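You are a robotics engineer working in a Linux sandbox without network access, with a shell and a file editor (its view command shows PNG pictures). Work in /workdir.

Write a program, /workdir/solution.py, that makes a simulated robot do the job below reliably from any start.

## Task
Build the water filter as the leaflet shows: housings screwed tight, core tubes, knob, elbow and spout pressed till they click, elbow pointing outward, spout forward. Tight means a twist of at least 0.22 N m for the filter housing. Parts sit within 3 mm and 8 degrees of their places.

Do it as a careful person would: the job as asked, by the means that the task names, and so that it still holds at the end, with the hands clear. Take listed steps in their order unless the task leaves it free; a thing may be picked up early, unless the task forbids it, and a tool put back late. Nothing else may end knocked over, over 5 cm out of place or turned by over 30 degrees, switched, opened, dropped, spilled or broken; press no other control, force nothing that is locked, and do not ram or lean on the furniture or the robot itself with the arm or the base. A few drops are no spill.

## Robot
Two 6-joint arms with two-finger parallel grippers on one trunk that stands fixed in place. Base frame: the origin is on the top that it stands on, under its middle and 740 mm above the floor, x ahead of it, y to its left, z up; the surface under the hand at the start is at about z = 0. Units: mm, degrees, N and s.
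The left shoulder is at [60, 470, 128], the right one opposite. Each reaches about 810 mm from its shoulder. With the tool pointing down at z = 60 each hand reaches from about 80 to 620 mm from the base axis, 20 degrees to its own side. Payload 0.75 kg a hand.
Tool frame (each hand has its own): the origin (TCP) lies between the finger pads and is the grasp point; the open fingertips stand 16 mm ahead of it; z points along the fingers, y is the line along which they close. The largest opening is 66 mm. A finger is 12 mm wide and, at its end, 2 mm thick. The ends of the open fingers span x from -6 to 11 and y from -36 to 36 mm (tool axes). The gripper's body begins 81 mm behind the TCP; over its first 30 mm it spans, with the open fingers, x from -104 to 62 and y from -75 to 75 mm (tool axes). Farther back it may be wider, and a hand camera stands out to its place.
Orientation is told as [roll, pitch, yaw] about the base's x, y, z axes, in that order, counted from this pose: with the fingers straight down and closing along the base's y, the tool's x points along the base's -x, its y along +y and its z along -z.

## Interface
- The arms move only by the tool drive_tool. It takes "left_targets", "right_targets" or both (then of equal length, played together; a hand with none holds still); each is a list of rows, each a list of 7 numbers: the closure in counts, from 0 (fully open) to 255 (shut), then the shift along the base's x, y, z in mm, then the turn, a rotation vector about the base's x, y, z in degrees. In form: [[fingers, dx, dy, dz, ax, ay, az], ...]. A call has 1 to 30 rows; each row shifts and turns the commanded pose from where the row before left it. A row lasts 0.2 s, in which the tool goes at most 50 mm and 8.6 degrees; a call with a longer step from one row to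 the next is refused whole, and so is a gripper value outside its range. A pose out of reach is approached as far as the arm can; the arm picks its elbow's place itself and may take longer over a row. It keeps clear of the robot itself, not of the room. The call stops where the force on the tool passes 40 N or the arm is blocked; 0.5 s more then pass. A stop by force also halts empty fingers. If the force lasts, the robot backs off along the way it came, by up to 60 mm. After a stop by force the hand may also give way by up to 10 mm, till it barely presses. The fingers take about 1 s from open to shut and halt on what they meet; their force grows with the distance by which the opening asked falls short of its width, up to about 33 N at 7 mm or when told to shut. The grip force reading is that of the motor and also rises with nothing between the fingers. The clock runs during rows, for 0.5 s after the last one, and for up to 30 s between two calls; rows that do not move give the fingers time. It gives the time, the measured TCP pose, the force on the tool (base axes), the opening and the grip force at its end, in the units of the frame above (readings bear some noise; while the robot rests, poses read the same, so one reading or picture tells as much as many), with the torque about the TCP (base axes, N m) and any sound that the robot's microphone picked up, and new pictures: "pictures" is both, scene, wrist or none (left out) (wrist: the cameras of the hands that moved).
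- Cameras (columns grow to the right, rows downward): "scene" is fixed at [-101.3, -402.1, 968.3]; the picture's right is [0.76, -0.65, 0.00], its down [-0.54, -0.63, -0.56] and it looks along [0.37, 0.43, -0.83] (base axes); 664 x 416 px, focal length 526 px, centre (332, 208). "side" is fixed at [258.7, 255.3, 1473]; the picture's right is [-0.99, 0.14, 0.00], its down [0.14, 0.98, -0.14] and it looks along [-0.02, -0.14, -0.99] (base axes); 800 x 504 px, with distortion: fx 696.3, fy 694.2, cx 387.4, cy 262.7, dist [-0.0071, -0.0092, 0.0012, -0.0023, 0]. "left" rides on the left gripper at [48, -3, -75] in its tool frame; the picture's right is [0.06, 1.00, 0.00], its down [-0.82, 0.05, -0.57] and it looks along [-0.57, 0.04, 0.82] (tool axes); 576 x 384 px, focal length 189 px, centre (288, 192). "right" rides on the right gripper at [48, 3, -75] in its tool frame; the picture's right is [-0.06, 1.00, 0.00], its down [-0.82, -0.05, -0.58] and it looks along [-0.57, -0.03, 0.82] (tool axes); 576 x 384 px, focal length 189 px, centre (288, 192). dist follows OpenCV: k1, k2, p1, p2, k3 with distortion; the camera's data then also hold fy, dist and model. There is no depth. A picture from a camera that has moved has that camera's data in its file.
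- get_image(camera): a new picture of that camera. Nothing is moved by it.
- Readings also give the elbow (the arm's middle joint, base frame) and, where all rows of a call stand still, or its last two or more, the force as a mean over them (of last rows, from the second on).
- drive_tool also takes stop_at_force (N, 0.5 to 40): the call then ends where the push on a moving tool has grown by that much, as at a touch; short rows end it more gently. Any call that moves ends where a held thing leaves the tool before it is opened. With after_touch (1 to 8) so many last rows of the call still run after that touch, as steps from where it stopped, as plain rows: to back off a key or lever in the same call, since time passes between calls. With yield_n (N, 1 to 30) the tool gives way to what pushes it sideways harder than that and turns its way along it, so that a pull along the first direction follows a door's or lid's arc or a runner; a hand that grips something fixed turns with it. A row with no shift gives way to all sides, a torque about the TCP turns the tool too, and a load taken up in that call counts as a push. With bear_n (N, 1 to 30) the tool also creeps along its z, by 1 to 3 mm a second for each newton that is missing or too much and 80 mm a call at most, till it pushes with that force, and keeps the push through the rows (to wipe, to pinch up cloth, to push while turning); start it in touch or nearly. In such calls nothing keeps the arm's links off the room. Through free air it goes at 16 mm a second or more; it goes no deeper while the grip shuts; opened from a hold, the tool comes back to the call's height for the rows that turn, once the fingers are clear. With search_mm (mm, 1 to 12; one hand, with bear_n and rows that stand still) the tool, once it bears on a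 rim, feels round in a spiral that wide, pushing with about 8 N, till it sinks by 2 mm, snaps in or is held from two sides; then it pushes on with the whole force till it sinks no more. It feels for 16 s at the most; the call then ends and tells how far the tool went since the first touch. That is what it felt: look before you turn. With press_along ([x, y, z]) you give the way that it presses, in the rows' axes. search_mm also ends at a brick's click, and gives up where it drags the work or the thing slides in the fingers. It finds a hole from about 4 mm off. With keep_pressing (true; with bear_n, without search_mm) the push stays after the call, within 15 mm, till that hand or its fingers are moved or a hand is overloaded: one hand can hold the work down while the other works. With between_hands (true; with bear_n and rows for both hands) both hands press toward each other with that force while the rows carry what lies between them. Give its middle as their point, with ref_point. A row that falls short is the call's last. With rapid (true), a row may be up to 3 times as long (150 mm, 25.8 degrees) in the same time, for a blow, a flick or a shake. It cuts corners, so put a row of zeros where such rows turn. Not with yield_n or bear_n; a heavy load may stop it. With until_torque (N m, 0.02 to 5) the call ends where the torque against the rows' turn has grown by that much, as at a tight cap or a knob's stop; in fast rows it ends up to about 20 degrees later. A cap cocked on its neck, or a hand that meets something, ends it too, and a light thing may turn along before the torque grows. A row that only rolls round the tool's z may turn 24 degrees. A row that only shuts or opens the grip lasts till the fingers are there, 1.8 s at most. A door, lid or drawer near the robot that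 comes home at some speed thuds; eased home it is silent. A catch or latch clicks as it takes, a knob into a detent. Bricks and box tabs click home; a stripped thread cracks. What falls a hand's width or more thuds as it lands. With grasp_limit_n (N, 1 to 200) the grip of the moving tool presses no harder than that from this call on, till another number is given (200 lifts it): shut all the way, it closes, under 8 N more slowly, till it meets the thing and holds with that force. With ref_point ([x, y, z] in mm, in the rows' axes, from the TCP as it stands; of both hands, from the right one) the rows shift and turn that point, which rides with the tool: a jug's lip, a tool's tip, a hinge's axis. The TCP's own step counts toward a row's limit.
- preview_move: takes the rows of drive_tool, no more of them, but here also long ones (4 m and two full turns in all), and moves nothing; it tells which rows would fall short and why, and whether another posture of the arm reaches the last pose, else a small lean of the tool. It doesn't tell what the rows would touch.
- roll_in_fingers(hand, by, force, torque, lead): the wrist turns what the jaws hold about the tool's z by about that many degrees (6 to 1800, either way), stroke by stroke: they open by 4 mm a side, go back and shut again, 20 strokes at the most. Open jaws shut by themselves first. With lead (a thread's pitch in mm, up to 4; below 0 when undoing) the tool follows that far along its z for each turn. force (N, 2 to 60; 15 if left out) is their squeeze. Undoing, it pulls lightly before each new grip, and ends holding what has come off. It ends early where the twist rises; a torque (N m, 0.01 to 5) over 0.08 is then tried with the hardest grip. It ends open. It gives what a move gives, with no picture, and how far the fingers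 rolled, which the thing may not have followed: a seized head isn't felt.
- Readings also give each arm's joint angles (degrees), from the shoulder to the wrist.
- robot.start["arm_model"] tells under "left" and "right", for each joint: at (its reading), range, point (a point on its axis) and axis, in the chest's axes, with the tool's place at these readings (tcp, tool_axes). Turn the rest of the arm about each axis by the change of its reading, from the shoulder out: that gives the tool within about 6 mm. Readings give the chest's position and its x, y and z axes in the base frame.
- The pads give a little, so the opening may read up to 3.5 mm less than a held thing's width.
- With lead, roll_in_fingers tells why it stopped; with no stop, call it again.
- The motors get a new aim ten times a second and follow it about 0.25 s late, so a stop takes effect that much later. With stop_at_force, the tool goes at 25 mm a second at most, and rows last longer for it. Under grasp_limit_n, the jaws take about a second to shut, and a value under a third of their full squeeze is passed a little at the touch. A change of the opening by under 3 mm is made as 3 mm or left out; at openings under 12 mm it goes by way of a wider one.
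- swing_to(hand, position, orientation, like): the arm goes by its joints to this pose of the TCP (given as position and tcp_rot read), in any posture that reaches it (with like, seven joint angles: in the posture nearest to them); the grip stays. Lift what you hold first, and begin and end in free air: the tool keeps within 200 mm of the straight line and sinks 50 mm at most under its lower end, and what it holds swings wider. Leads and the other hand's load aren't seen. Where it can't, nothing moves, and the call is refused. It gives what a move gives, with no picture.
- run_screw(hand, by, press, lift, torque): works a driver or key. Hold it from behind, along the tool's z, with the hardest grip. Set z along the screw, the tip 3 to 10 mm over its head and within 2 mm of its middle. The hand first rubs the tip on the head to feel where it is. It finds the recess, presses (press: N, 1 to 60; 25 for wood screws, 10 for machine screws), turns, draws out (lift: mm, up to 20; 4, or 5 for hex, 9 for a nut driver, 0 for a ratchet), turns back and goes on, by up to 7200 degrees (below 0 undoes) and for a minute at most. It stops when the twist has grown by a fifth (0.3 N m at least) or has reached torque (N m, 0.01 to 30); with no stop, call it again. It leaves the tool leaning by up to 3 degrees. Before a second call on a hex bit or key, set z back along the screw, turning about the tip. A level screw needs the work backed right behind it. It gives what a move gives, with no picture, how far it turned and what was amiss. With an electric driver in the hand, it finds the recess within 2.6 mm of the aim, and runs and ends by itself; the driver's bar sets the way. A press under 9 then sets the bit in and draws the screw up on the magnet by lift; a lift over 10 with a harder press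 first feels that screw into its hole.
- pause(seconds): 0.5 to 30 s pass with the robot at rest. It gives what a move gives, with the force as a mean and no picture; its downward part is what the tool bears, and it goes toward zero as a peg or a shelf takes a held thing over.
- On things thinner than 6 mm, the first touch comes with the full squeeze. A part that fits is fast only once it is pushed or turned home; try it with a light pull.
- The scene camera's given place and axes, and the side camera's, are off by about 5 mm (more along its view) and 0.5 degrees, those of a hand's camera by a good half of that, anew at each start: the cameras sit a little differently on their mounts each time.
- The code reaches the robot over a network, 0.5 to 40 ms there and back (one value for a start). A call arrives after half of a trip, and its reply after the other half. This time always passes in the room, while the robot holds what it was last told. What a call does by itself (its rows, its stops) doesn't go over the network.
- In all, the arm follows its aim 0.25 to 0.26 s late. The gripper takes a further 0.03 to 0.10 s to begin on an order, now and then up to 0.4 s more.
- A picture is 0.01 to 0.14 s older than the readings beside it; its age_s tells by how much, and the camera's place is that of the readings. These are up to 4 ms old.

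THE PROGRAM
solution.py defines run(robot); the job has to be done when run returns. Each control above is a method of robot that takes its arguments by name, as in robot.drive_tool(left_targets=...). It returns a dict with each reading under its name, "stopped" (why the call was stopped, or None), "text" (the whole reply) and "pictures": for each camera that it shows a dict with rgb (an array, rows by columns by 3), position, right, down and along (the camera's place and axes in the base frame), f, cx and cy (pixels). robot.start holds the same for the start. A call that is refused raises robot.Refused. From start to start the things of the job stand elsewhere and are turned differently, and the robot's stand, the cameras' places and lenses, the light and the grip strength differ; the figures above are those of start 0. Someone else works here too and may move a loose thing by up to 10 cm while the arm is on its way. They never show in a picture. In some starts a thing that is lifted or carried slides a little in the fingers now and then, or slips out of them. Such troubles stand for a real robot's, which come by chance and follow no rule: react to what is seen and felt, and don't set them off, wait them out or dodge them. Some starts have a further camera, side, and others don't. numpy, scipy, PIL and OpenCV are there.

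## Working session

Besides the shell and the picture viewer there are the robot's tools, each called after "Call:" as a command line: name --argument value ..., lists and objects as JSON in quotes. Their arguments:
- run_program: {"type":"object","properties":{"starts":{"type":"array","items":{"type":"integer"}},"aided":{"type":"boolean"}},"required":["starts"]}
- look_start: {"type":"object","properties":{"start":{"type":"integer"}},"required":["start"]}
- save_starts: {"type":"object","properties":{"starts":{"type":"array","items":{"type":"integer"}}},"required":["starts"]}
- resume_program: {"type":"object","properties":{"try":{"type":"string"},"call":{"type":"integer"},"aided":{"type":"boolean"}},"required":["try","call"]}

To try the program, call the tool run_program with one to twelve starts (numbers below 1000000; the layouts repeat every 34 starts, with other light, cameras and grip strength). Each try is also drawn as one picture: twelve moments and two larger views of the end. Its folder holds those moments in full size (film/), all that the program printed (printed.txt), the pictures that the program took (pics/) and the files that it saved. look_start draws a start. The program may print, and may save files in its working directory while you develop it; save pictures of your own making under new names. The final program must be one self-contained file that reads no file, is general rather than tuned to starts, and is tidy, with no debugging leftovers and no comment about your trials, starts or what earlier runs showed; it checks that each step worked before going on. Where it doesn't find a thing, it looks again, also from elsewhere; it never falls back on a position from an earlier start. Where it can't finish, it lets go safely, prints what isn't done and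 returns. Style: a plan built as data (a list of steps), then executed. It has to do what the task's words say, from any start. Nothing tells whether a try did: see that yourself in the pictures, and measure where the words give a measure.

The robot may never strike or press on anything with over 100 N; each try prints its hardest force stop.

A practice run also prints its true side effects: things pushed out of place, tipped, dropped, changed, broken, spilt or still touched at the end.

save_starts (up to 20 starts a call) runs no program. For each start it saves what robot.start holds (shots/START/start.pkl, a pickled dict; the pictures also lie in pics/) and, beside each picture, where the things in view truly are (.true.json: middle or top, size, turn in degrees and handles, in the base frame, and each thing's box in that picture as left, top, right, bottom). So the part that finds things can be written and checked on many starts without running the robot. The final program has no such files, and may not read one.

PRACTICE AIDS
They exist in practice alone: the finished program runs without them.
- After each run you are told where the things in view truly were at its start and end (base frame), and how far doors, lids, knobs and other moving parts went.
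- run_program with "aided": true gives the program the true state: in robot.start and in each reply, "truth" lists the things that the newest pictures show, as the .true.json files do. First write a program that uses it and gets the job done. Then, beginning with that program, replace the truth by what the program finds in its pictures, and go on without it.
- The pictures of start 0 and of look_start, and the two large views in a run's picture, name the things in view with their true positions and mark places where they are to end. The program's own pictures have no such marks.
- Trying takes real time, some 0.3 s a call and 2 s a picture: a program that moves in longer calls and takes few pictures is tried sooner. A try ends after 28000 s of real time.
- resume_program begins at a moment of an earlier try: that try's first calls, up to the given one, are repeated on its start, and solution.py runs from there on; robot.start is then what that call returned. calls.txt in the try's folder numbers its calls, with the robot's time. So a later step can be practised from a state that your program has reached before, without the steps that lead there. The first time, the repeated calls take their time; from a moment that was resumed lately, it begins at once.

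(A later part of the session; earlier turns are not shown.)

```bash
cd /workdir && cat src/arm.py src/plan.py
```

```text
# ---------------------------------------------------------------- the arms

PAD_X, FINGERTIP, FULL_OPENING = 3.0, 16.0, 66.0
STIFFNESS = np.array([90.0, 165.0, 180.0, 22.0, 55.0, 12.0])
JITTER = np.array([0.08, 0.1, 0.1, 0.12, 0.12, 0.12])
LOWEST, HIGHEST = np.array([-170, -98, 24, -110, 12, -166]), np.array([170, 66, 170, 110, 121, 166])


class Interrupted(Exception):
    """The robot ended a move early."""


def hand_spheres(opening):
    """Spheres (x, y, z, radius) in the tool frame that cover the fingers and then the hand."""
    finger = []
    for z in (15.0, 10.0, 3.0, -6.0, -18.0, -33.0, -50.0, -68.0):
        back = min(FINGERTIP - z, 66) / 66
        radius = 1.0 + 4.0 * back
        for x in np.linspace(-0.5 - 21 * back, 7.4 + 12 * back, 3):
            finger += [(x, opening / 2 + y, z, radius) for y in (radius + 5 * back ** 2, 1 + 25 * back)]
    finger = np.array(finger)
    bar = [(x, y, -92, 23) for x in (-8, 8) for y in (-60, -40, -20, 0, 20, 40, 60)]
    rest = [(54, 0, -83, 25), (-92, 0, -120, 36), (-55, 0, -125, 22), (0, 0, -130, 42), (0, 0, -165, 42), (0, 0, -200, 45)]
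    return np.vstack([finger, finger * (1, -1, 1, 1), bar, rest])


def reading(reply, hand):
    return pose(Rotation.from_euler("xyz", reply[hand + "_tcp_rot"], degrees=True).as_matrix() @ TOOL_DOWN,
                reply[hand + "_position"])


class Arm:
    """Moves one soft arm to true poses: it allows for the joints' offsets, sag and friction, and learns the latter."""

    def __init__(self, robot, hand):
        self.robot, self.hand, self.reply = robot, hand, robot.start
        self.kin = Kinematics(robot.start, hand)
        self.side = np.sign(self.kin.shoulder[1])
        self.offset, self.learnt = np.zeros(6), {1: np.zeros(6), -1: np.zeros(6)}
        self.aim = reading(robot.start, hand)
        self.mount = inv(self.aim) @ camera_pose(robot.start["pictures"][hand])
        self.closure, self.heard, self.shunned = 0.0, "", []
        self.part, self.grip, self.pinch, self.carried = None, None, None, None

    @property
    def q(self):
        return self.kin.inverse(reading(self.reply, self.hand)) + self.offset

    @property
    def T(self):
        return self.kin.forward(self.q)

    @property
    def width(self):
        return self.reply[self.hand + "_width"]

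    def allows(self, q):
        return np.all((q - self.offset > LOWEST) & (q - self.offset < HIGHEST), axis=-1)

    def body(self):
        """The moving links, as they stand."""
        q = self.q
        T, points, _ = self.kin.chain(q)
        knee = self.kin.shoulder + turn(EZ, q[0]) @ turn(EY, q[1]) @ EZ * 300
        solids = [rod(points[0], knee, 25, BLACK), rod(knee, points[2], 42, BLACK), rod(points[2], points[3], 34, BLACK),
                  Tube(44, -235, -111, BLACK, 0, T), Box((-30, -80, -111), (64, 80, -50), BLACK, T),
                  Box((-125, -28, -150), (-30, 28, -88), BLACK, T), Box((-14, -50, -50), (18, 50, 18), BLACK, T)]
        return Body(self.hand + " arm", solids, np.eye(4))

    def lag(self, q, way):
        """How far each joint's command has to lead to move it that way (+1 or -1), or to hold it (0)."""
        lever = self.kin.upper * np.sin(np.radians(q[1] + self.kin.crank)) + self.kin.fore * np.sin(np.radians(q[1] + q[2]))
        up = np.array([0.11, 0.6 - 0.0018 * lever, 0.1, 0.21, 0.17, 0.18]) + self.learnt[1]
        down = np.array([-0.11, -0.45 - 0.0041 * lever, -0.75, -0.21, -0.3, -0.18]) + self.learnt[-1]
        return (up + down) / 2 + way * (up - down) / 2

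    def learn(self, way, before):
        """Correct the friction bands from where a free move came to rest."""
        q = self.q
        lag = self.kin.inverse(self.aim) + self.offset - q
        moved = way * (q - before) > 0.15
        beyond = np.maximum(lag - self.lag(q, 1), 0) + np.minimum(lag - self.lag(q, -1), 0)
        error = np.clip(np.where(moved, lag - self.lag(q, way), beyond), -1.5, 1.5)
        gain = np.where(np.abs(error) > 0.4, 0.7, 0.35)
        for edge in (1, -1):
            share = np.where(np.where(moved, way, np.sign(beyond)) == edge, 1.0, 0.4)
            self.learnt[edge] = np.clip(self.learnt[edge] + error * gain * share, -1.2, 1.2)

    def note(self, reply):
        self.reply = reply
        self.heard += "".join(line for line in reply["text"].split("\n") if line.startswith("heard"))
        told = [l for l in reply["text"].split("\n") if not l.startswith(("left", "right", "chest", "t:", "stops so", "picture"))]  # dbg
        if told: trace("TOLD", *told)  # dbg
        if "commanded pose is now the measured one" in reply["text"]:
            self.aim = reading(reply, self.hand)
        return reply

    def play(self, commands, picture=False, still=0, **options):
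        """Send joint commands as rows, and then some rows that stand still."""
        rows, aim = [], self.aim
        for q in commands:
            T = self.kin.forward(np.clip(q - self.offset, LOWEST - 3, HIGHEST + 3))
            step, aim = difference(T, aim), T
            count = int(max(np.linalg.norm(step[:3]) / 48, np.linalg.norm(step[3:]) / 8.4)) + 1
            rows += [[self.closure, *(step / count).tolist()]] * count
        rows += [[self.closure] + [0.0] * 6] * still
        for first in range(0, len(rows), 30):
            some = rows[first:first + 30]
            shown = "wrist" if picture and first + 30 >= len(rows) else "none"
            for row in some:
                self.aim = nudged(self.aim, np.array(row[1:]))
            reply = self.note(self.robot.drive_tool(**{self.hand + "_targets": some}, pictures=shown, **options))
            if reply["stopped"]:
                raise Interrupted(reply["stopped"])
            if "out of reach" in reply["text"]:
                self.aim = self.kin.forward(self.q - self.offset + self.lag(self.q, 0))
                raise Interrupted("a pose was out of reach")

    def swing(self, T):
        """Go by the joints to a pose as it is read."""
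        angles = Rotation.from_matrix(T[:3, :3] @ TOOL_DOWN).as_euler("xyz", degrees=True)
        reply = self.robot.swing_to(hand=self.hand, position=T[:3, 3].tolist(), orientation=angles.tolist(),
                                    like=self.reply[self.hand + "_joint angles"])
        self.aim = T
        self.note(reply)

    def resync(self):
        """Command the present aim outright, since rows only add to it and their sum drifts."""
        before = self.T  # dbg
        with suppress(self.robot.Refused):
            self.swing(self.aim)
        trace("resync", self.hand, difference(self.T, before)[:3], self.learnt[1], self.learnt[-1])  # dbg

    def follow(self, path, picture=False, free=True, **options):
        """Pass through joint poses, taking up each joint's friction before it has to move or turn back."""
        commands, last, way, turned_at = [], self.q, np.zeros(6), self.q
        for index, q in enumerate(path):
            change = q - last
            ahead = path[min(index + 2, len(path) - 1)] - last
            new = np.where(np.abs(change) > 0.08, np.sign(change), np.where(np.abs(ahead) > 0.12, np.sign(ahead), way))
            if index == 0 or new[1] != way[1]:
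                commands.append(last + self.lag(last, new))
            turned_at = np.where(new != way, last, turned_at)
            commands.append(q + self.lag(q, new))
            last, way = q, new
        self.play(commands, picture, still=int(picture), **options)
        if free:
            self.learn(way, turned_at)

    def line(self, goal, step=20.0, start=None):
        """Joint poses along the straight way to a tool pose."""
        T = self.T if start is None else start
        change = difference(goal, T)
        count = int(max(np.linalg.norm(change[:3]) / step, np.linalg.norm(change[3:]) / 7)) + 1
        return [self.kin.inverse(nudged(T, change * k / count)) for k in range(1, count + 1)]

    def nudge(self, goal, point, tolerance, free=True):
        """One small step toward a tool pose, with the joints that bring a point of the tool there most surely."""
        q, T = self.q, self.T
        J = np.radians(self.kin.jacobian(q))
        J = np.vstack([J[:3] + np.cross(J[3:].T, T[:3, :3] @ point).T, np.degrees(J[3:])]) / tolerance[:, None]
        wanted, options = difference(goal, T, point) / tolerance, []
        for chosen in itertools.product((0, 1), repeat=6):
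            A = J * chosen
            change = np.linalg.solve(A.T @ A + 0.05 * np.eye(6), A.T @ wanted)
            options.append((np.sum((A @ change - wanted) ** 2) + 0.6 * np.sum((A * JITTER) ** 2) + 1e3 * (not any(chosen)), change))
        change = min(options, key=lambda option: option[0])[1]
        way = np.sign(change) * (np.abs(change) > 1e-6)
        self.play([q + self.lag(q, way), q + change + self.lag(q, way)])
        if free:
            self.learn(way, q)

    def settle(self, goal, point=(0, 0, 0), across=0.6, height=1.5, lean=0.8, tries=5):
        """Nudge until a point of the tool is where the goal has it. Returns the distance that is left sideways."""
        tolerance = np.array([across, across, height, lean, lean, 2 * lean])
        for attempt in range(tries + 1):
            error = difference(goal, self.T, point)
            trace("settle", attempt, error)  # dbg
            scaled = error / tolerance / (1 + 0.15 * attempt)
            if attempt == tries or max(np.hypot(*scaled[:2]), np.abs(scaled[2:]).max()) < 1:
                return np.hypot(*error[:2])
            self.nudge(goal, point, tolerance)

    def sink(self, goal, point):
        """Go down toward a tool pose in small steps, each from where the last one ended, so that no force builds up.
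        Returns how far above the goal a point of the tool has come to rest."""
        above, stalls = difference(self.T, goal, point)[2], 0
        while above > 0.8 and stalls < 2:
            self.nudge(at(0, 0, max(above - 3, -0.3) - 1.5 * stalls) @ goal, point, np.array([0.6, 0.6, 0.8, 0.8, 0.8, 1.6]), free=False)
            before, above = above, difference(self.T, goal, point)[2]
            stalls = stalls + 1 if before - above < 0.6 else 0
            trace("sink", difference(self.T, goal, point), self.reply[self.hand + "_contact_force"])  # dbg
        return above

    def push(self, goal, force, point=(0, 0, 0), rows=4):
        """Lean toward a tool pose and beyond it, so that a point of the tool would press there with a force (N, base axes)."""
        start, q = self.q, self.kin.inverse(goal)
        torque = self.kin.jacobian(q).T @ np.r_[force, np.cross(goal[:3, :3] @ point, force)] / 1000
        change = q + np.degrees(torque / STIFFNESS) - start
        lead = self.lag(q, np.clip(change / 0.3, -1, 1))
        now = self.kin.inverse(self.aim) + self.offset - lead - start
        done = np.clip(now @ change / max(change @ change, 1e-6), 0, 1)
        self.play([start + lead + change * share for share in np.linspace(done, 1, rows + 1)], still=1)

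    def relax(self):
        """Let the arm rest where it is, pressing on nothing."""
        self.play([self.q + self.lag(self.q, 0)])

    def open_to(self, opening):
        """Set the opening for the rows to come."""
        self.closure = float(np.clip(255 * (1 - opening / FULL_OPENING), 0, 255))

    def fingers(self, opening, picture=False):
        self.open_to(opening)
        self.play([], picture, still=2)

    def rub(self, point, reach):
        """Zigzag a point of the tool over a patch with the waist and the wrist, while it goes on pressing."""
        q, middle = self.q, self.kin.inverse(self.aim) + self.offset
        J = np.radians(self.kin.jacobian(q))
        levers = np.linalg.norm((J[:3] + np.cross(J[3:].T, self.T[:3, :3] @ point).T)[:2], axis=0)
        middle[0] = q[0] + self.lag(q, 0)[0]
        commands = np.tile(middle, (int(11 * reach) + 2, 1))
        commands[:-2, 0] += np.linspace(-1, 1, len(commands) - 2) * (reach / levers[0] + 0.15)
        commands[:-2, 4] += np.resize([1, 1, 0, -1, -1, 0], len(commands) - 2) * (reach / max(levers[4], 2) + 0.24 + 0.08 * levers[4])
        self.play(commands)

    def roll(self, degrees, pace, **options):
        """Turn the tool about its own z by so many degrees a row. Returns whether a torque stopped it."""
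        count = int(abs(degrees) / pace) + 1
        row = [self.closure, 0.0, 0.0, 0.0, *(self.aim[:3, 2] * degrees / count).tolist()]
        self.aim = self.aim @ spun(degrees)
        return bool(self.note(self.robot.drive_tool(**{self.hand + "_targets": [row] * count}, **options))["stopped"])

    def twist(self):
        """The torque with which the tool turns something about its z."""
        return -float(np.dot(self.reply[self.hand + "_wrist_torque"], self.T[:3, 2]))


# ---------------------------------------------------------------- choosing grasps and ways

TURNS = np.array([spun(a) for a in range(0, 360, 15)])
FAR = 25.0


def robot_fixtures(arms):
    """The parts of the robot that stand on the table: its mast and the arms' feet."""
    mast = [Tube(50, 0, 36, GREY), Tube(42, 36, 110, BLACK), rod((0, 0, 90), (-180, 0, 640), 26, BLACK)]
    feet = [Tube(108, 0, 16, BLACK), Tube(60, 16, 160, BLACK), Box((-200, -48, 0), (0, 48, 58), BLACK)]
    return [Body("mast", mast, np.eye(4))] + [Body("foot", feet, at(*arm.kin.shoulder[:2])) for arm in arms]


def clearances(bodies, poses, spheres):
    """For each pose of a set of spheres, their least distance (up to FAR) from the table and from each body.
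    What is only vaguely known never counts as touched."""
    points = spheres[:, :3] @ poses[:, :3, :3].transpose(0, 2, 1) + poses[:, None, :3, 3]
    flat, radii = points.reshape(-1, 3), np.tile(spheres[:, 3], len(poses))
    least = [np.minimum((points[..., 2] - spheres[:, 3]).min(1), FAR)]
    for body in bodies:
        away = flat - apply(body.T, body.centre)
        near = np.flatnonzero(np.einsum("ij,ij->i", away, away) < (body.reach + radii + FAR) ** 2)
        if len(near):
            gaps = np.full(len(flat), FAR)
            gaps[near] = np.minimum(body.gap(flat[near], FAR + radii[near]) - radii[near], FAR)
            least.append(np.maximum(gaps.reshape(len(poses), -1).min(1), -np.inf if isinstance(body, Body) else 1.0))
    return np.array(least).T


def self_clearance(arm, poses, q):
    """How far the hand stays from its own arm, and from the room round its shoulder that the robot keeps free."""
    spheres = hand_spheres(FULL_OPENING)[-20:-3]
    points = spheres[:, :3] @ poses[:, :3, :3].transpose(0, 2, 1) + poses[:, None, :3, 3]
    yaw, lean = np.radians(q[:, 0]), np.radians(q[:, 1] + arm.kin.crank)
    elbow = arm.kin.shoulder + arm.kin.upper * np.c_[np.sin(lean) * np.cos(yaw), np.sin(lean) * np.sin(yaw), np.cos(lean)]
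    wrist = poses[:, :3, 3] - poses[:, :3, 2] * arm.kin.hand
    least = np.linalg.norm(poses[:, :3, 3] - 70 * poses[:, :3, 2] - np.r_[arm.kin.shoulder[:2], 60], axis=1) - 180
    for a, b in ((elbow, 0.2 * elbow + 0.8 * wrist), (arm.kin.shoulder + 0 * elbow, elbow)):
        along, to = (b - a)[:, None], points - a[:, None]
        share = np.clip(np.sum(to * along, -1) / np.sum(along * along, -1), 0, 1)
        least = np.minimum(least, (np.linalg.norm(to - share[..., None] * along, axis=-1) - spheres[:, 3] - 30).min(1))
    return least


class Grasps:
    """All ways to hold a kind of part: tool poses in its frame, by class (grip and tilt) and by turn about its axis."""

    def __init__(self, kind, grips):
        self.classes = [(grip, tilt) for grip in grips for tilt in grip.tilts]
        self.tools = np.array([TURNS @ hand_pose((0, grip.aside, grip.height), 0, tilt) @ at(-PAD_X, 0, grip.depth - FINGERTIP)
                               for grip, tilt in self.classes])
        itself = Body(kind.name, kind.solids, at(0, 0, 1000))
        self.cost = np.full(self.tools.shape[:2], np.inf)
        for row, (grip, _) in enumerate(self.classes):
            self.cost[row, clearances([itself], itself.T @ self.tools[row], hand_spheres(grip.width + 2)).min(1) > 0.3] = grip.cost


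def approach_opening(grip):
    return min(grip.width + 16, FULL_OPENING)


def release_opening(grip):
    return min(grip.width + 10, FULL_OPENING)


def pose_costs(arm, tools, opening, rise, bodies):
    """What it costs an arm to stand at each tool pose and that much above it; infinite where it can't."""
    raised = at(0, 0, rise) @ tools
    q, above = arm.kin.inverse(tools), arm.kin.inverse(raised)
    tilt = np.degrees(np.arccos(np.clip(-tools[:, 2, 2], -1, 1)))
    good = np.flatnonzero(arm.allows(q) & arm.allows(above) & (tilt < 96) & (np.abs(tools[:, 2, 1]) < 0.13))
    cost = np.full(len(tools), np.inf)
    if len(good):
        q, above, tilt = q[good], above[good], tilt[good]
        gaps = clearances(bodies, tools[good], hand_spheres(opening))
        own = np.minimum(self_clearance(arm, tools[good], q), self_clearance(arm, raised[good], above))
        price = (tilt / 35) ** 2 + np.sum(2 * np.clip(1 - gaps[:, 1:] / 10, 0, 1) ** 2, axis=1)
        price += (np.maximum(45 - above[:, 2], 0) / 16) ** 2 + (np.maximum(30 - q[:, 4], 0) / 12) ** 2
        price += (np.maximum(tools[good, 2, :3] @ arm.mount[:3, 2] + 0.55, 0) / 0.4) ** 2
        price += (q[:, 3] / 70) ** 2 + 0.3 * (q[:, 5] / 120) ** 2 + 4 * np.clip(1 - own / 25, 0, 1) ** 2
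        for T in arm.shunned:
            alike = np.einsum("nij,ij->n", tools[good, :3, :3], T[:3, :3]) > 2.85
            price += 4 * (alike & (np.linalg.norm(tools[good, :3, 3] - T[:3, 3], axis=1) < 25))
        cost[good] = np.where((gaps.min(1) > 0.8) & (own > 3), price, np.inf)
    return cost


def grasp_costs(arm, kind, T, opening, rise, bodies):
    """The cost of each of a kind's grasps, with the part at T."""
    grasps, costs = kind.grasps, np.full(kind.grasps.cost.shape, np.inf)
    for grip in (grip for grip in kind.grips if T[2, 2] > 0.9 or grip.lying):
        rows = [k for k, (other, _) in enumerate(grasps.classes) if other is grip]
        usable = np.isfinite(grasps.cost[rows])
        some = np.full(usable.shape, np.inf)
        some[usable] = pose_costs(arm, T @ grasps.tools[rows][usable], opening(grip), rise, bodies)
        costs[rows] = some
    return costs


@dataclass
class Transfer:
    """A way to take a part, and where to put it down first if it can't go straight to its place."""
    cost: float
    arm: Arm
    part: Part
    grasp: tuple
    stopover: np.ndarray


class Ways:
    """For each arm and grasp of a part: what it costs to take it, and to get it to its place from there on."""

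    def __init__(self, arms, part, take, leave):
        self.arms, self.part, self.take = arms, part, take + part.kind.grasps.cost
        self.leave, self.over, self.stopovers = self.leaving(leave), np.zeros(leave.shape, int), [None]

    def leaving(self, costs):
        """A round part may be left with any turn."""
        return np.broadcast_to(costs.min(2, keepdims=True), costs.shape) if self.part.kind.round else costs

    def widen(self, stopovers):
        """Also allow for putting the part down at one of these poses and taking it anew."""
        known = self.leave + self.part.kind.grasps.cost
        for T, costs in stopovers:
            onward = self.leaving(costs) + (costs + known).min() + 2
            self.over[onward < self.leave] = len(self.stopovers)
            self.leave = np.minimum(self.leave, onward)
            self.stopovers.append(T)

    def best(self):
        total = self.take + self.leave
        index = np.unravel_index(total.argmin(), total.shape)
        return Transfer(total[index], self.arms[index[0]], self.part, index[1:], self.stopovers[self.over[index]])


def part_spheres(part):
    """Spheres that cover a part, in its own frame."""
    spheres = []
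    for solid in part.solids:
        size = min(solid.radius, 9.0)
        for z in np.linspace(solid.z0, solid.z1, int((solid.z1 - solid.z0) / 14) + 2):
            ring = TURNS[::3, :3, 0] * (solid.radius - 0.5 * size) + z * EZ if solid.radius > 9 else [z * EZ]
            spheres += [(*p, 0.7 * size) for p in apply(solid.frame, ring)]
    return np.array(spheres)


def lifted(arm, q, level):
    """The joint pose with the tool raised to a level, and drawn in if the arm is too short for that."""
    T = arm.kin.forward(q)
    T[2, 3] = max(T[2, 3], level)
    inward = -turn(EZ, q[0]) @ EX
    for shift in sorted(range(-200, 300, 10), key=abs):
        up = arm.kin.inverse(at(*(inward * shift)) @ T)
        if arm.allows(up):
            return up
    return q


def between(arm, a, b, step=38.0):
    """Joint poses from a to b, at most a row apart."""
    shares = np.linspace(0, 1, 9)
    poses = [arm.kin.forward(a + (b - a) * s) for s in shares]
    steps = np.array([difference(B, A) for A, B in zip(poses, poses[1:])])
    count = int(8 * max(np.linalg.norm(steps[:, :3], axis=1).max() / step, np.linalg.norm(steps[:, 3:], axis=1).max() / 7.6)) + 1
    return [a + (b - a) * k / count for k in range(1, count + 1)]


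def route(arm, goal, bodies, margin=20.0):
    """A way to a tool pose: up as far as is needed, across, and down."""
    start, end = arm.q, arm.kin.inverse(goal)
    spheres = hand_spheres(max(arm.width, FULL_OPENING * (1 - arm.closure / 255)))
    if arm.part:
        held = part_spheres(arm.part)
        spheres = np.vstack([spheres, np.c_[apply(arm.carried, held[:, :3]), held[:, 3]]])
    if np.linalg.norm(goal[:2, 3] - arm.T[:2, 3]) > 120:
        bodies = bodies + [Body("loose things", [Box((-900, -900, 0), (900, 900, 60), GREY)], np.eye(4))]
    options = []
    for level in np.arange(min(arm.T[2, 3], goal[2, 3]), 420, 20):
        a, b = lifted(arm, start, level), lifted(arm, end, level)
        across = np.array([a] + between(arm, a, b, 18))
        poses = np.array([arm.kin.forward(q) for q in across])
        gap = min(clearances(bodies, poses, spheres).min(), self_clearance(arm, poses, across).min() + margin)
        options.append((min(gap, margin) - 1e-3 * level, a, b))
        if gap >= margin:
            break
    gap, a, b = max(options, key=lambda option: option[0])
    if gap < 15: trace("route", round(gap, 1), len(options))  # dbg
    legs = [(start, a, 30), (a, b, 38), (b, end, 25)]
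    return [q for p, r, step in legs if np.abs(p - r).max() > 1e-6 for q in between(arm, p, r, step)] or [end]


def backed_off(tool, part, clear):
    """A tool pose drawn back and up until its fingers are clear of a part by so much."""
    poses = np.array([at(*unit(EZ - tool[:3, 2]) * way) @ tool for way in range(6, 160, 2)])
    return poses[np.argmax(clearances([part], poses, hand_spheres(0)).min(1) >= clear)]
```

```bash
cd /workdir && cat src/job.py | head -300
```

```text
# ---------------------------------------------------------------- handling the parts

TAKE_RISE = 45.0
FINGERTIPS = np.array([PAD_X, 0, FINGERTIP])


@dataclass
class Step:
    """One part to fit. Heights are those of its lower end: where it meets its place, how far it goes freely
    while it is held, where it ends, and what it has to pass over on the way."""
    what: str
    kind: str
    place: tuple
    rim: float
    free: float
    seat: float
    fasten: str = "lay"
    pointing: float = 0.0
    over: float = 0.0

    @property
    def top(self):
        """The height above which the part is carried to its place."""
        return max(self.rim, self.over)

    @property
    def inside(self):
        """Below this height the part has surely gone in; after a very short way that can't be felt."""
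        way = self.rim - self.free
        return self.rim - min(way / 2, 3) if way > 3.2 else np.inf

    def pose(self, height):
        return at(*self.place, height) @ spun(self.pointing)


class Handler(Workplace):
    """Takes parts up, follows them in the fingers and puts them down."""

    def __init__(self, robot):
        super().__init__(robot)
        self.last_seen = []
        for kind in KINDS.values():
            kind.grasps = Grasps(kind, kind.grips)

    def loose(self, name):
        return [part for part in self.parts if part.name == name and part.seat is None]

    def lose(self, part, point):
        """Note that a part has to be looked for, beginning near a point."""
        self.parts.remove(part)
        self.last_seen.append((part.kind, np.array(point)))

    def look_for(self, kind):
        """Find the parts that went astray, and a loose part of a kind if none is known."""
        while self.last_seen:
            self.search_near(*self.last_seen.pop())
        if not self.loose(kind.name) and not self.search_table(kind):
            raise Failure(f"no {kind.name} is to be seen")

    def free_spots(self, part, radius, count):
        """Some places with room to put a part down, by turns near where it is and where both arms reach."""
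        points = np.array([(x, y, 8.0) for x in range(135, 481, 15) for y in range(-345, 481, 15)])
        room = np.min([body.gap(points, radius + 60) for body in self.standing([part])], axis=0) - radius
        anchors, spots = [(2 * apply(part.T, part.centre) + self.base.T[:3, 3]) / 3, (250, 0, 0)], []
        while len(spots) < count and room.max() > 14:
            worth = np.where(room > 14, np.minimum(room, 50) - 0.2 * np.linalg.norm(points - anchors[len(spots) % 2], axis=1), -np.inf)
            spots.append(at(*points[worth.argmax(), :2]))
            room[np.linalg.norm(points - points[worth.argmax()], axis=1) < 50] = 0
        return spots

    def costs_at(self, part, T):
        """For each arm, the cost of each grasp of a part that rests at a pose."""
        return np.array([grasp_costs(arm, part.kind, T, approach_opening, TAKE_RISE, self.standing([part])) for arm in self.arms])

    def standing_stopovers(self, part):
        """Poses in which a part could be stood on the table, each with the costs of its grasps there."""
        for spot in self.free_spots(part, part.solids[0].radius, 14) if part.kind.stands else ():
            costs = self.costs_at(part, at(0, 0, 1) @ spot)
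            for turns in range(1 if part.kind.round else len(TURNS)):
                yield spot @ TURNS[turns], np.roll(costs, -turns, 2)

    def lying_stopovers(self, part):
        """The same for a part that is laid down as it lay, but elsewhere and turned."""
        middle = apply(part.T, part.centre)
        rest = at(-middle[0], -middle[1], -self.level(middle)) @ part.T
        for spot in self.free_spots(part, 0.85 * part.reach, 4) if part.T[2, 2] < 0.9 else ():
            for turning in TURNS[::2]:
                yield spot @ turning @ rest, self.costs_at(part, spot @ turning @ rest)

    def choose(self, step):
        """The easiest way to get a part of the step's kind to its place, or at least a stage nearer to it."""
        kind, parts = KINDS[step.kind], self.loose(step.kind)
        target, rise = self.base.T @ step.pose(step.free + 1.5), step.top - step.free + 12
        leave = np.array([grasp_costs(arm, kind, target, release_opening, rise, self.standing()) for arm in self.arms])
        leave += np.array([[10.0 * grip.lying] for grip, _ in kind.grasps.classes])
        ways = [Ways(self.arms, part, self.costs_at(part, part.T), leave) for part in parts]
        for enough, stopovers in ((5, self.standing_stopovers), (13, self.lying_stopovers)):
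            if min(way.best().cost for way in ways) > enough:
                for way in ways:
                    way.widen(stopovers(way.part))
        best = min((way.best() for way in ways), key=lambda transfer: transfer.cost)
        if not np.isfinite(best.cost):
            raise Failure(f"there is no way to bring the {step.kind} to its place")
        trace("choose", step.what, best.arm.hand, best.cost, kind.grasps.classes[best.grasp[0]][0].height, kind.grasps.classes[best.grasp[0]][1], int(best.grasp[1]), best.part.T[:3, 3], None if best.stopover is None else best.stopover[:3, 2:].T.ravel())  # dbg
        return best

    def confirm(self, view, part, reach):
        """A loose part's pose as a close view shows it, or None if it is not there."""
        keep("confirm", self, view.arm, part=self.parts.index(part), reach=reach)  # dbg
        kind, others, upright = part.kind, self.things([part]), part.T[2, 2] > 0.9
        if any(np.linalg.norm(part.T[:3, 3] - T[:3, 3]) < 6 for T in self.racked(kind)) and kind.name != "ring":
            reach = min(reach, 6)
        shifts = np.linspace(-reach, reach, 2 * int(reach / 1.3) + 1)
        yaws = (0,) if kind.round and upright else (-8, -4, 0, 4, 8)
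        swept = sweep([view], part, others, spread(part.T, shifts, shifts, yaws))

        def tested(guess):
            return examine([view], part.moved(guess), others, (3, 3, 1.0, 0.3, 0.3, 6), (4, 2.5, 1.5, 1.5))

        tried = [tested(part.T), tested(swept)]
        if upright and not kind.round and reach > 3:
            tried += [tested(swept @ spun(yaw)) for yaw in range(20, 360, 20)]
        score, T = max(tried, key=lambda option: option[0])
        if 0.15 < score < 0.5:
            nearer = [tested(at(*unit(view.eye - apply(T, part.centre)) * way) @ T) for way in (-5, 5)]
            score, T = max([(score, T)] + [(other - 0.1, pose_) for other, pose_ in nearer], key=lambda option: option[0])
        trace("confirm", part.name, score, difference(T, part.T, part.centre), np.sort([s for s, _ in tried])[::-1][:3])  # dbg
        if score < 0.32:
            return None
        change = difference(T, part.T, part.centre)
        part.T = nudged(part.T, change * (1, 1, 0, 0, 0, 1), part.centre)
        return T

    def holds(self, arm):
        return -4 < arm.width - arm.grip.width < 2

    def take(self, transfer):
        """Pick a part up; false if a close look shows that it has to be taken in another way."""
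        arm, part, kind = transfer.arm, transfer.part, transfer.part.kind
        grip, tool = kind.grasps.classes[transfer.grasp[0]][0], kind.grasps.tools[transfer.grasp]
        planned = part.T @ tool
        arm.shunned.append(planned)
        arm.open_to(approach_opening(grip))
        self.go(arm, backed_off(planned, part, 26), picture=True)
        seen = self.confirm(self.view(arm.hand, arm.reply), part, 14)
        if seen is None:
            self.lose(part, apply(part.T, part.centre))
            return False
        change = difference(part.T @ tool, planned)
        if np.linalg.norm(change[:3]) > 6 or np.linalg.norm(change[3:]) > 10:
            arm.shunned.pop()
            return False
        above = backed_off(seen @ tool, part.moved(seen), 5)
        arm.follow(arm.line(above) + arm.line(seen @ tool, 10, above), picture=True)
        closer = self.confirm(self.view(arm.hand, arm.reply), part, 3)
        seen = seen if closer is None else closer
        if arm.settle(seen @ tool, across=1.3, height=1.2, lean=1.5, tries=3) > 5:
            raise Failure(f"something keeps the fingers from the {part.name}")
        arm.fingers(0)
        trace("gripped", arm.width, arm.reply[arm.hand + "_gripper_force"], difference(seen @ tool, arm.T))  # dbg
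        arm.part, arm.grip, arm.carried = part, grip, inv(arm.T) @ seen
        arm.pinch = apply(tool, FINGERTIPS - grip.depth * EZ)
        if not self.holds(arm):
            self.let_go(arm)
            raise Failure(f"the fingers missed the {part.name}")
        axis = arm.carried[:3, 2]
        arm.carried = nudged(arm.carried, np.r_[0, -apply(arm.carried, arm.pinch)[1], 0, np.degrees(np.cross(axis, axis * (1, 0, 1)))], arm.pinch)
        arm.follow(arm.line(at(0, 0, 35) @ arm.T, 10), picture=True, free=False)
        arm.shunned.pop()
        self.see_held(arm, self.view(arm.hand, arm.reply))
        return True

    def see_held(self, arm, view):
        """Measure how a part sits in the fingers, where it may have slid or swung."""
        keep("held", self, arm)  # dbg
        part, pivot, others = arm.part, arm.pinch, self.things()
        if not self.holds(arm):
            raise Failure(f"the {part.name} has slipped from the fingers")
        spin = 0.5 if part.kind.round and not arm.grip.aside else 4.0

        def fitted(carried, prior):
            T, agreed, count = fit([view], part.moved(arm.T @ carried), others, prior, widths=(5, 3, 2, 1.5, 1.5),
                                   place=lambda x: arm.T @ nudged(carried, x, pivot))
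            return agreed / (count + 20), inv(arm.T) @ T

        firm = fitted(arm.carried, np.array([1.5, 0.7, 0.8, 2.0 if arm.grip.aside else 0.4, 0.6, spin]))
        slides = [arm.T @ nudged(arm.carried, np.array([x, 0, z, 0, swing, 0]), pivot)
                  for x in np.arange(-7.5, 8, 1.5) for z in np.arange(-9, 10, 1.5) for swing in range(-24, 25, 3)]
        guess = inv(arm.T) @ sweep([view], part.moved(arm.T @ firm[1]), others, np.array(slides))
        slid = fitted(guess, np.array([2.5, 0.7, 2.5, 3.0 if arm.grip.aside else 0.7, 4.0, spin]))
        trace("held", part.name, arm.width, "SLID" * bool(slid[0] > firm[0] + 0.11), firm[0], difference(firm[1], arm.carried, pivot), slid[0], difference(slid[1], arm.carried, pivot))  # dbg
        arm.carried = slid[1] if slid[0] > firm[0] + 0.11 else firm[1]

    def best_turn(self, arm, target, rise):
        """The turn about its own axis with which a held part is most easily left at a pose, or None if it can't be."""
        turns = TURNS if arm.part.kind.round else TURNS[:1]
        costs = pose_costs(arm, target @ turns @ inv(arm.carried), release_opening(arm.grip), rise, self.standing())
        return turns[costs.argmin()] if np.isfinite(costs.min()) else None

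    def finger_room(self, arm, rest):
        """How far above a resting pose the held part has to stay, to keep the fingertips off the table."""
        tips = hand_spheres(arm.width)[:12]
        return max(0.0, 1.5 - np.min(apply(rest @ inv(arm.carried), tips[:, :3])[:, 2] - tips[:, 3]))

    def put_down(self, arm, rest):
        """Put the held part on the table, in a pose in which it rests."""
        part, turning = arm.part, self.best_turn(arm, at(0, 0, 3 + self.finger_room(arm, rest)) @ rest, TAKE_RISE)
        if turning is None:
            raise Failure(f"the {part.name} sits badly in the fingers")
        rest = rest @ turning
        self.go(arm, at(0, 0, 20 + self.finger_room(arm, rest)) @ rest @ inv(arm.carried), picture=True)
        self.see_held(arm, self.view(arm.hand, arm.reply))
        level = at(0, 0, self.finger_room(arm, rest)) @ rest @ inv(arm.carried)
        arm.follow(arm.line(at(0, 0, 2) @ level, 6), free=False)
        arm.sink(at(0, 0, -5) @ level, apply(arm.carried, (0, 0, 0) if rest[2, 2] > 0.9 else part.centre))
        trace("stood", difference(arm.T @ arm.carried, rest))  # dbg
        self.let_go(arm)
        part.T = at(*difference(part.T, rest)[:2]) @ rest
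        if self.confirm(self.view(arm.hand, arm.reply), part, 8) is None:
            self.lose(part, part.T[:3, 3])

    def put_aside(self, arm):
        """Put the held part on whatever free spot suits the hand best."""
        part, options = arm.part, []
        part.T = arm.T @ arm.carried
        for rest in part.kind.rests:
            upright = rest[2, 2] > 0.9
            rolls = TURNS if part.kind.round and not upright else TURNS[:1]
            for spot in self.free_spots(part, part.solids[0].radius if upright else 0.85 * part.reach, 6):
                for roll in rolls:
                    tools = at(0, 0, 3 + self.finger_room(arm, rest @ roll)) @ spot @ TURNS @ rest @ roll @ inv(arm.carried)
                    costs = pose_costs(arm, tools, release_opening(arm.grip), TAKE_RISE, self.standing())
                    options.append((costs.min() + 5 * (not upright), spot @ TURNS[costs.argmin()] @ rest @ roll))
        if not options:
            raise Failure(f"there is no room to put the {part.name} down")
        self.put_down(arm, min(options, key=lambda option: option[0])[1])

    def let_go(self, arm):
        """Open the fingers and draw them off, with a picture of what they leave."""
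        arm.relax()
        part, part.T, arm.part = arm.part, arm.T @ arm.carried, None
        arm.fingers(release_opening(arm.grip))
        arm.follow(arm.line(backed_off(arm.T, part, 22), 12), picture=True)

    def fetch(self, step):
        """Get a part into a hand that can bring it to its place."""
        for _ in range(8):
            self.look_for(KINDS[step.kind])
            transfer = self.choose(step)
            if self.take(transfer):
                if transfer.stopover is None:
                    return transfer.arm
                self.put_down(transfer.arm, transfer.stopover)
        raise Failure(f"the {step.kind} could not be taken")


# ---------------------------------------------------------------- fitting the parts

TRIES = 7
SCREW_GRIP, STROKE, RUN_DOWN, NEARLY_DOWN, MOST_TURN = 148.0, 240.0, 1020.0, 1060.0, 1700.0
TIGHT, MOST_TWIST = 0.45, 0.8
CHECK_LOOKS = [(0, -25, 200, -12), (60, 20, 200, -5), (-60, 20, 200, -5)]


class Job(Handler):
    """Fits the parts to the base, and checks each."""

    def __init__(self, robot):
        super().__init__(robot)
        self.fitted, self.fast = {}, set()

    def see_base(self, view):
        """The base's pose as an arm's camera shows it from where that arm is."""
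        arm = view.arm
        held = [arm.part.moved(arm.T @ arm.carried)] if arm.part else []
        others, guess = self.things([self.base]) + held, self.base
        for wide in (False, True):
            if wide:
                shifts = np.arange(-20, 21, 2.0)
                guess = guess.moved(sweep([view], guess, others, spread(guess.T, shifts, shifts, np.arange(-8, 8.1, 1.0))))
            T, agreed, count = fit([view], guess, others, (4, 4, 2, 0.5, 0.5, 1.5), widths=(7, 4, 2.5, 1.5, 1.5))
            trace("base", int(agreed), count, difference(T, self.base.T))  # dbg
            if count < 30:
                return self.base.T
            if agreed > 0.55 * count:
                self.move(self.base, at(*T[:2, 3]) @ spun(heading(T[:3, 0])))
                return T
        self.find_again(arm, self.base)
        raise Failure("the base was not where it had been")

    def look_and_align(self, arm, step):
        """From the hand's last picture: the tool pose that has the held part upright over its place, at height 0."""
        view = self.view(arm.hand, arm.reply)
        self.see_held(arm, view)
        seen, held = self.see_base(view), arm.T @ arm.carried
        facing = heading(held[:3, 0]) if arm.part.kind.round else heading(seen[:3, 0]) + step.pointing
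        return at(*apply(seen, (*step.place, step.rim)) - step.rim * EZ) @ spun(facing) @ inv(arm.carried)
```

```bash
cd /workdir && sed -n 300,530p src/job.py; cat src/steps.py src/dev.py
```

```text
    def fitting_turn(self, arm, step):
        return self.best_turn(arm, self.base.T @ step.pose(step.free + 3), step.top - step.free + 10)

    def enter(self, arm, step, level):
        """Lower the held part onto or into its place, feeling for it if need be."""
        tip, floor = arm.carried[:3, 3], max(step.rim - 6, step.free - 0.8)
        for height in sorted({step.top, step.rim}, reverse=True):
            arm.follow(arm.line(at(0, 0, height + 3.5) @ level, 10), free=height == step.top)
            arm.settle(at(0, 0, height + 3) @ level, tip, across=0.7 if height == step.rim else 1.2, tries=4)
        arm.heard = ""
        height = floor + arm.sink(at(0, 0, floor) @ level, tip)
        for reach in (2.5, 4.5) if np.isfinite(step.inside) else (2.0,):
            if height > min(step.inside, max(step.free + 1, step.rim - 3)):
                arm.rub(tip, reach)
                trace("rubbed", reach, difference(arm.T, level, tip))  # dbg
                height = floor + arm.sink(at(0, 0, floor) @ level, tip)
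        trace("enter", step.kind, difference(arm.T, level, tip))  # dbg
        if height > step.inside:
            raise Failure(f"the {step.kind} did not go into its place")
        if step.free < floor - 1:
            arm.follow(arm.line(at(0, 0, step.free) @ level, 8), free=False)
            arm.sink(at(0, 0, step.free - 0.8) @ level, tip)

    def press(self, arm, step, level, point, least, most):
        """Press a part down, harder whenever it does not move, until it clicks or should be home."""
        force, height = least, difference(arm.T, level, point)[2]
        while force <= most and "snap" not in arm.heard and height > step.seat - (3.5 if step.fasten == "click" else 0):
            arm.push(at(0, 0, max(height - 1, step.seat - 1)) @ level, -force * EZ, point)
            before, height = height, difference(arm.T, level, point)[2]
            trace("pressed", force, difference(arm.T, level, point), arm.reply[arm.hand + "_contact_force"], arm.heard)  # dbg
            force += 4 * (before - height < 1.2)
        if "snap" in arm.heard:
            self.fast.add(step.what)

    def press_held(self, arm, step, level):
        """Press the held part home, as long as it stays upright over its place."""
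        for least, most in ((6, 14), (18, 26)):
            self.press(arm, step, level, arm.carried[:3, 3], least, most)
            if step.what in self.fast:
                return
            arm.play([], picture=True, still=1)
            level = self.look_and_align(arm, step)
            off = difference(arm.T, level, arm.carried[:3, 3])
            trace("unclicked", off)  # dbg
            if np.hypot(*off[:2]) > 2.5 or np.hypot(*off[3:5]) > 7:
                raise Failure(f"the {step.kind} does not go on straight")
        if off[2] > min(step.free, step.rim - 2) + 1:
            raise Failure(f"the {step.kind} does not go on")

    def install(self, arm, step):
        """Put the held part in its place and let go of it. Returns a view of it there."""
        turning = self.fitting_turn(arm, step)
        if turning is None:
            raise Failure(f"the {step.kind} sits badly in the fingers")
        arm.shunned.append(self.base.T @ step.pose(step.free) @ turning @ inv(arm.carried))
        self.go(arm, self.base.T @ step.pose(step.top + 12) @ turning @ inv(arm.carried), picture=True)
        level = self.look_and_align(arm, step)
        self.enter(arm, step, level)
        if step.fasten == "click":
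            self.press_held(arm, step, level)
        self.count_in(step, arm.part)
        self.let_go(arm)
        return self.view(arm.hand, arm.reply)

    def count_in(self, step, part):
        self.fitted[step.what], part.seat = part, step.pose(step.seat)
        part.T = self.base.T @ part.seat

    def see_fitted(self, step, view):
        """How far a part is from its seat (a nudge in the base's axes), or None if the view does not show it there."""
        part = self.fitted[step.what]
        keep("fitted", self, view.arm, part=self.parts.index(part), step=step.what)  # dbg
        base, others = self.see_base(view), self.things([part])
        tried = [examine([view], part.moved(base @ step.pose(height)), others, (1.5, 1.5, 3, 2, 2, 5), (5, 3, 2, 1.5))
                 for height in np.arange(step.seat, min(step.rim + 1, step.seat + 30), 5)]
        score, T = max(tried, key=lambda option: option[0])
        trace("FITTED", step.what, score, difference(inv(base) @ T, part.seat), np.array([s for s, _ in tried]))  # dbg
        if score > 0.4:
            return difference(inv(base) @ T, part.seat)
        sunk = step.seat + 2 * part.reach < step.rim
        return np.zeros(6) if sunk and hue_miss([view], part.moved(base @ part.seat), others) < 0.45 else None

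    def inspect(self, step, view=None):
        """The same, with further looks where a first view is lacking or does not tell."""
        off = self.see_fitted(step, view) if view else None
        point = apply(self.base.T, (*step.place, 0))[:2]
        for look in CHECK_LOOKS:
            if off is None:
                for view in self.look_at(self.nearest_arm(point), point, *look):
                    off = self.see_fitted(step, view)
        return off

    def tamp(self, step, height):
        """Press a part that stands in its place at some height home with the fingertips. Returns a view of it."""
        part = self.fitted[step.what]
        thumb, thumbs = part.kind.thumb, Grasps(part.kind, [part.kind.thumb])
        tools, start = thumbs.tools.reshape(-1, 4, 4), self.base.T @ step.pose(height)
        costs = np.array([thumbs.cost.ravel() + pose_costs(arm, start @ tools, thumb.width, 20, self.standing([part])) for arm in self.arms])
        if not np.isfinite(costs.min()):
            raise Failure(f"no hand can press the {step.kind}")
        arm, tool = self.arms[costs.min(1).argmin()], at(0, 0, -THUMB_GAP) @ tools[costs.min(0).argmin()]
        arm.shunned.append(start @ tool)
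        part.T = start
        arm.open_to(thumb.width)
        self.go(arm, at(0, 0, 20) @ start @ tool, picture=True)
        seen = self.see_base(self.view(arm.hand, arm.reply))
        level = at(*apply(seen, (*step.place, height)) - height * EZ) @ spun(heading(start[:3, 0])) @ tool
        arm.follow(arm.line(at(0, 0, height + 5) @ level, 10))
        arm.settle(at(0, 0, height + 4) @ level, FINGERTIPS, across=0.8, tries=3)
        arm.heard = ""
        arm.sink(at(0, 0, step.seat - 1) @ level, FINGERTIPS)
        self.press(arm, step, level, FINGERTIPS, 6, 30 if step.fasten == "click" else 10)
        trace("tamped", step.what, difference(arm.T, level, FINGERTIPS))  # dbg
        arm.relax()
        arm.follow(arm.line(at(0, 0, max(height, step.rim) + 30) @ level, 10), picture=True, free=False)
        return self.view(arm.hand, arm.reply)

    def screw(self, step):
        """Turn a housing down its thread, stroke by stroke, until it is tight. Returns a view of it."""
        part, options = self.fitted[step.what], []
        tools = self.base.T @ step.pose(SCREW_GRIP) @ TURNS @ pose(TOOL_DOWN)
        for arm in self.arms:
            costs, rolls = pose_costs(arm, tools, FULL_OPENING, 30, self.standing([part])), arm.kin.inverse(tools)[:, 5]
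            options.append((np.minimum(costs, 50)[np.abs(rolls) < STROKE / 2].mean(), np.abs(rolls + STROKE / 2).argmin(), arm))
        _, first, arm = min(options, key=lambda option: option[0])
        trace("screw", arm.hand, [round(o[0], 2) for o in options], arm.kin.inverse(tools[first]))  # dbg
        arm.open_to(FULL_OPENING)
        self.go(arm, at(0, 0, 36) @ tools[first], picture=True)
        seen = self.see_base(self.view(arm.hand, arm.reply))
        goal, turned = pose(tools[first][:3, :3], apply(seen, (*step.place, SCREW_GRIP))), 0.0
        arm.follow(arm.line(goal, 10))
        while step.what not in self.fast:
            if turned > MOST_TURN:
                raise Failure("the housing does not get tight")
            arm.follow(between(arm, arm.q, arm.kin.inverse(goal)))
            arm.settle(goal, across=0.9, tries=3)
            arm.fingers(0)
            if abs(arm.width - 2 * part.solids[-1].radius + 2) > 3:
                raise Failure("the fingers missed the housing")
            arm.push(arm.T, -5 * EZ, rows=2)
            turned = self.stroke(arm, step, turned)
            arm.relax()
            arm.fingers(FULL_OPENING)
        arm.follow(arm.line(at(0, 0, 45) @ arm.T, 12), picture=True)
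        return self.view(arm.hand, arm.reply)

    def stroke(self, arm, step, before):
        """Turn the gripped housing on: freely at first, then in ever smaller steps. Returns its whole turn so far."""
        start, turned = arm.q[5], before
        if turned < RUN_DOWN - 20:
            arm.roll(min(STROKE, RUN_DOWN - turned), 8, until_torque=0.3)
        while True:
            turned, twist = before + arm.q[5] - start, arm.twist()
            trace("roll", turned, twist, arm.width, arm.reply[arm.hand + "_contact_force"])  # dbg
            if twist > (TIGHT if turned > NEARLY_DOWN else MOST_TWIST):
                self.fast.add(step.what)
            if step.what in self.fast or turned > before + STROKE - 6:
                return turned
            if arm.roll(10 if twist < 0.18 else 3.5, 3):
                raise Interrupted(arm.reply["stopped"])

    def secure(self, step, view):
        """See that a part is in its place, and screw or press it home where that is still to do."""
        for _ in range(4):
            off = self.inspect(step, view)
            if off is None and step.what not in self.fast:
                part = self.fitted.pop(step.what)
                self.lose(part, part.T[:3, 3])
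                raise Failure(f"the {step.kind} is not in its place")
            if step.what in self.fast or step.fasten == "lay" and off[2] < 2.8:
                return
            view = self.screw(step) if step.fasten == "screw" else self.tamp(step, step.seat + max(off[2], 0))
        raise Failure(f"the {step.kind} does not go home")

    def raise_clear(self, arm, step):
        """After a trouble, note what a hand has lost and raise it clear."""
        lowest = apply(arm.T, arm.carried[:3, 3] if arm.part else FINGERTIPS)
        away = np.linalg.norm(lowest[:2] - apply(self.base.T, (*step.place, 0))[:2])
        if arm.part and not self.holds(arm):
            part, arm.part = arm.part, None
            if away < 8:
                self.count_in(step, part)
            else:
                self.lose(part, lowest)
        arm.relax()
        if not arm.part and arm.closure == 255:
            arm.fingers(arm.width + 10)
        rise = max(step.top + 12 - lowest[2], 10 if arm.part else 30) if away < 40 else 30
        if arm.T[2, 3] < 280:
            arm.follow(arm.line(at(0, 0, rise) @ arm.T, 10), free=False)

    def perform(self, step):
        """Do one step, with fresh tries after a trouble."""
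        for attempt in range(TRIES):
            try:
                for arm in self.busy():
                    arm.resync()
                view, holder = None, next((arm for arm in self.arms if arm.part), None)
                if holder and (attempt % 3 == 0 or self.fitting_turn(holder, step) is None):
                    self.put_aside(holder)
                    holder = None
                if step.what not in self.fitted:
                    view = self.install(holder or self.fetch(step), step)
                self.secure(step, view)
                for arm in self.arms:
                    arm.shunned = []
                return
            except (Failure, Interrupted, self.robot.Refused) as trouble:
                reason = str(trouble)
                trace("TROUBLE", step.what, trouble); print("TROUBLE", _T["n"], step.what, str(trouble)[:70])  # dbg
                for arm in self.busy():
                    with suppress(Interrupted, self.robot.Refused):
                        self.raise_clear(arm, step)
        raise Failure(reason)

    def leave(self):
        """Put down what is held and draw the hands back."""
        for arm in self.busy():
            for _ in range(3):
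                with suppress(Failure, Interrupted, self.robot.Refused):
                    if arm.part and self.holds(arm):
                        self.put_aside(arm)
                    arm.part = None
                    self.park([arm])


# ---------------------------------------------------------------- the plan

CARTRIDGES = {"sediment": "white cartridge", "carbon": "black cartridge", "mineral": "green cartridge"}

PLAN = [
    *[Step(f"{name} seal ring", "ring", boss, BOSS_TOP, 43.2, BASE_TOP) for name, boss in BOSSES.items()],
    *[Step(f"{name} core tube", "tube", boss, BOSS_TOP, 31, BASE_TOP, "click") for name, boss in BOSSES.items()],
    *[Step(f"{name} cartridge", CARTRIDGES[name], boss, TUBE_TOP, BOSS_TOP, BOSS_TOP) for name, boss in BOSSES.items()],
    *[Step(f"{name} top disc", "disc", boss, TUBE_TOP, 115, 115) for name, boss in BOSSES.items()],
    *[Step(f"{name} housing", "housing", boss, BOSS_TOP, 41.2, 33.5, "screw", over=TUBE_TOP) for name, boss in BOSSES.items()],
    Step("inlet strainer", "strainer", INLET, PORT_TOP, 51.5, BASE_TOP),
    Step("check valve", "valve", OUTLET, PORT_TOP, 51.5, BASE_TOP),
    Step("knob", "knob", PIN, PIN_TOP, 36.5, BASE_TOP, "click"),
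    Step("elbow", "elbow", INLET, PORT_TOP, 52.5, 50.5, "click", pointing=180.0),
    Step("spout", "spout", OUTLET, PORT_TOP, 52.5, 50.5, "click", pointing=-90.0),
]


def run(robot):
    job, to_do = Job(robot), list(PLAN)
    try:
        views = job.survey()
        job.find_furniture(views)
        job.find_parts(views, [step.kind for step in PLAN])
        while to_do:
            if job.skipping(to_do): continue  # dbg
            job.perform(to_do[0])
            to_do.pop(0)
    except (Failure, Interrupted, robot.Refused) as trouble:
        print(f"Stopped: {trouble}. Not done: {', '.join(step.what for step in to_do)}.")
    finally:
        job.leave()


import pickle, time, traceback
np.set_printoptions(precision=2, suppress=True, linewidth=220)
_T = {'lines': [], 'n': 0, 't0': time.time(), 'echo': False, 'cpu': time.process_time()}
def trace(*a):
    s = f"[{_T['n']}] " + ' '.join(f'{x:.2f}' if isinstance(x, (float, np.floating)) else str(x) for x in a)
    _T['lines'].append(s)
    if _T['echo']: print(s)
_T['snaps'] = []
def keep(tag, j, arm, **k):
    _T['snaps'].append(dict(tag=tag, n=_T['n'], hand=arm.hand, offset=[a.offset.copy() for a in j.arms], mount=[a.mount.copy() for a in j.arms], white=dict(j.white),
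          reply=[{k: v for k, v in a.reply.items() if k not in ('pictures', 'text')} for a in j.arms], base=j.base.T.copy(), rack=j.rack.T.copy(), leaflet=j.leaflet.T.copy(),
          parts=[(p.name, p.T.copy(), p.seat) for p in j.parts], held=None if arm.part is None else (j.parts.index(arm.part), arm.grip.__dict__, arm.pinch, arm.carried), **k))
def _skipping(job, to_do):
    step = to_do[0]
    trace("STEP", step.what)
    try: job.perform(step)
    except Failure as trouble:
        print("NOT DONE", step.what, trouble); trace("NOT DONE", step.what, trouble); job.leave(); _T['bad'] = _T.get('bad', 0) + 1
        if _T['bad'] > 2: to_do[1:] = []
    to_do.pop(0); return True
Job.skipping = _skipping
class Rec:
    def __init__(s, robot):
        s.robot = robot; s.start = robot.start; s.Refused = robot.Refused; s.log = [('start', {}, s.strip(robot.start), time.time())]
    def strip(s, r):
        r = dict(r)
        if r.get('pictures'): r['pictures'] = {c: {k: v for k, v in p.items() if k != 'rgb'} for c, p in r['pictures'].items()}
        return r
    def __getattr__(s, n):
        f = getattr(s.robot, n)
        def g(**k):
            _T['n'] += 1
            try: r = f(**k)
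            except s.Refused as e:
                s.log.append((n, k, {'refused': str(e)}, time.time())); raise
            s.log.append((n, k, s.strip(r), time.time())); return r
        return g
    def save(s):
        pickle.dump(s.log, open('log.pkl', 'wb')); pickle.dump(_T['snaps'], open('snaps.pkl', 'wb')); open('trace.txt', 'w').write('\n'.join(_T['lines']) + '\n')
_plain_run = globals().get('run')
def main(robot): _plain_run(robot)
def run(robot):
    rec = Rec(robot)
    try: main(rec)
    except Exception: print(traceback.format_exc()[-900:]); trace(traceback.format_exc())
    finally:
        print('calls', _T['n'], 'real', int(time.time() - _T['t0']), 'cpu', int(time.process_time() - _T['cpu'])); rec.save()
```

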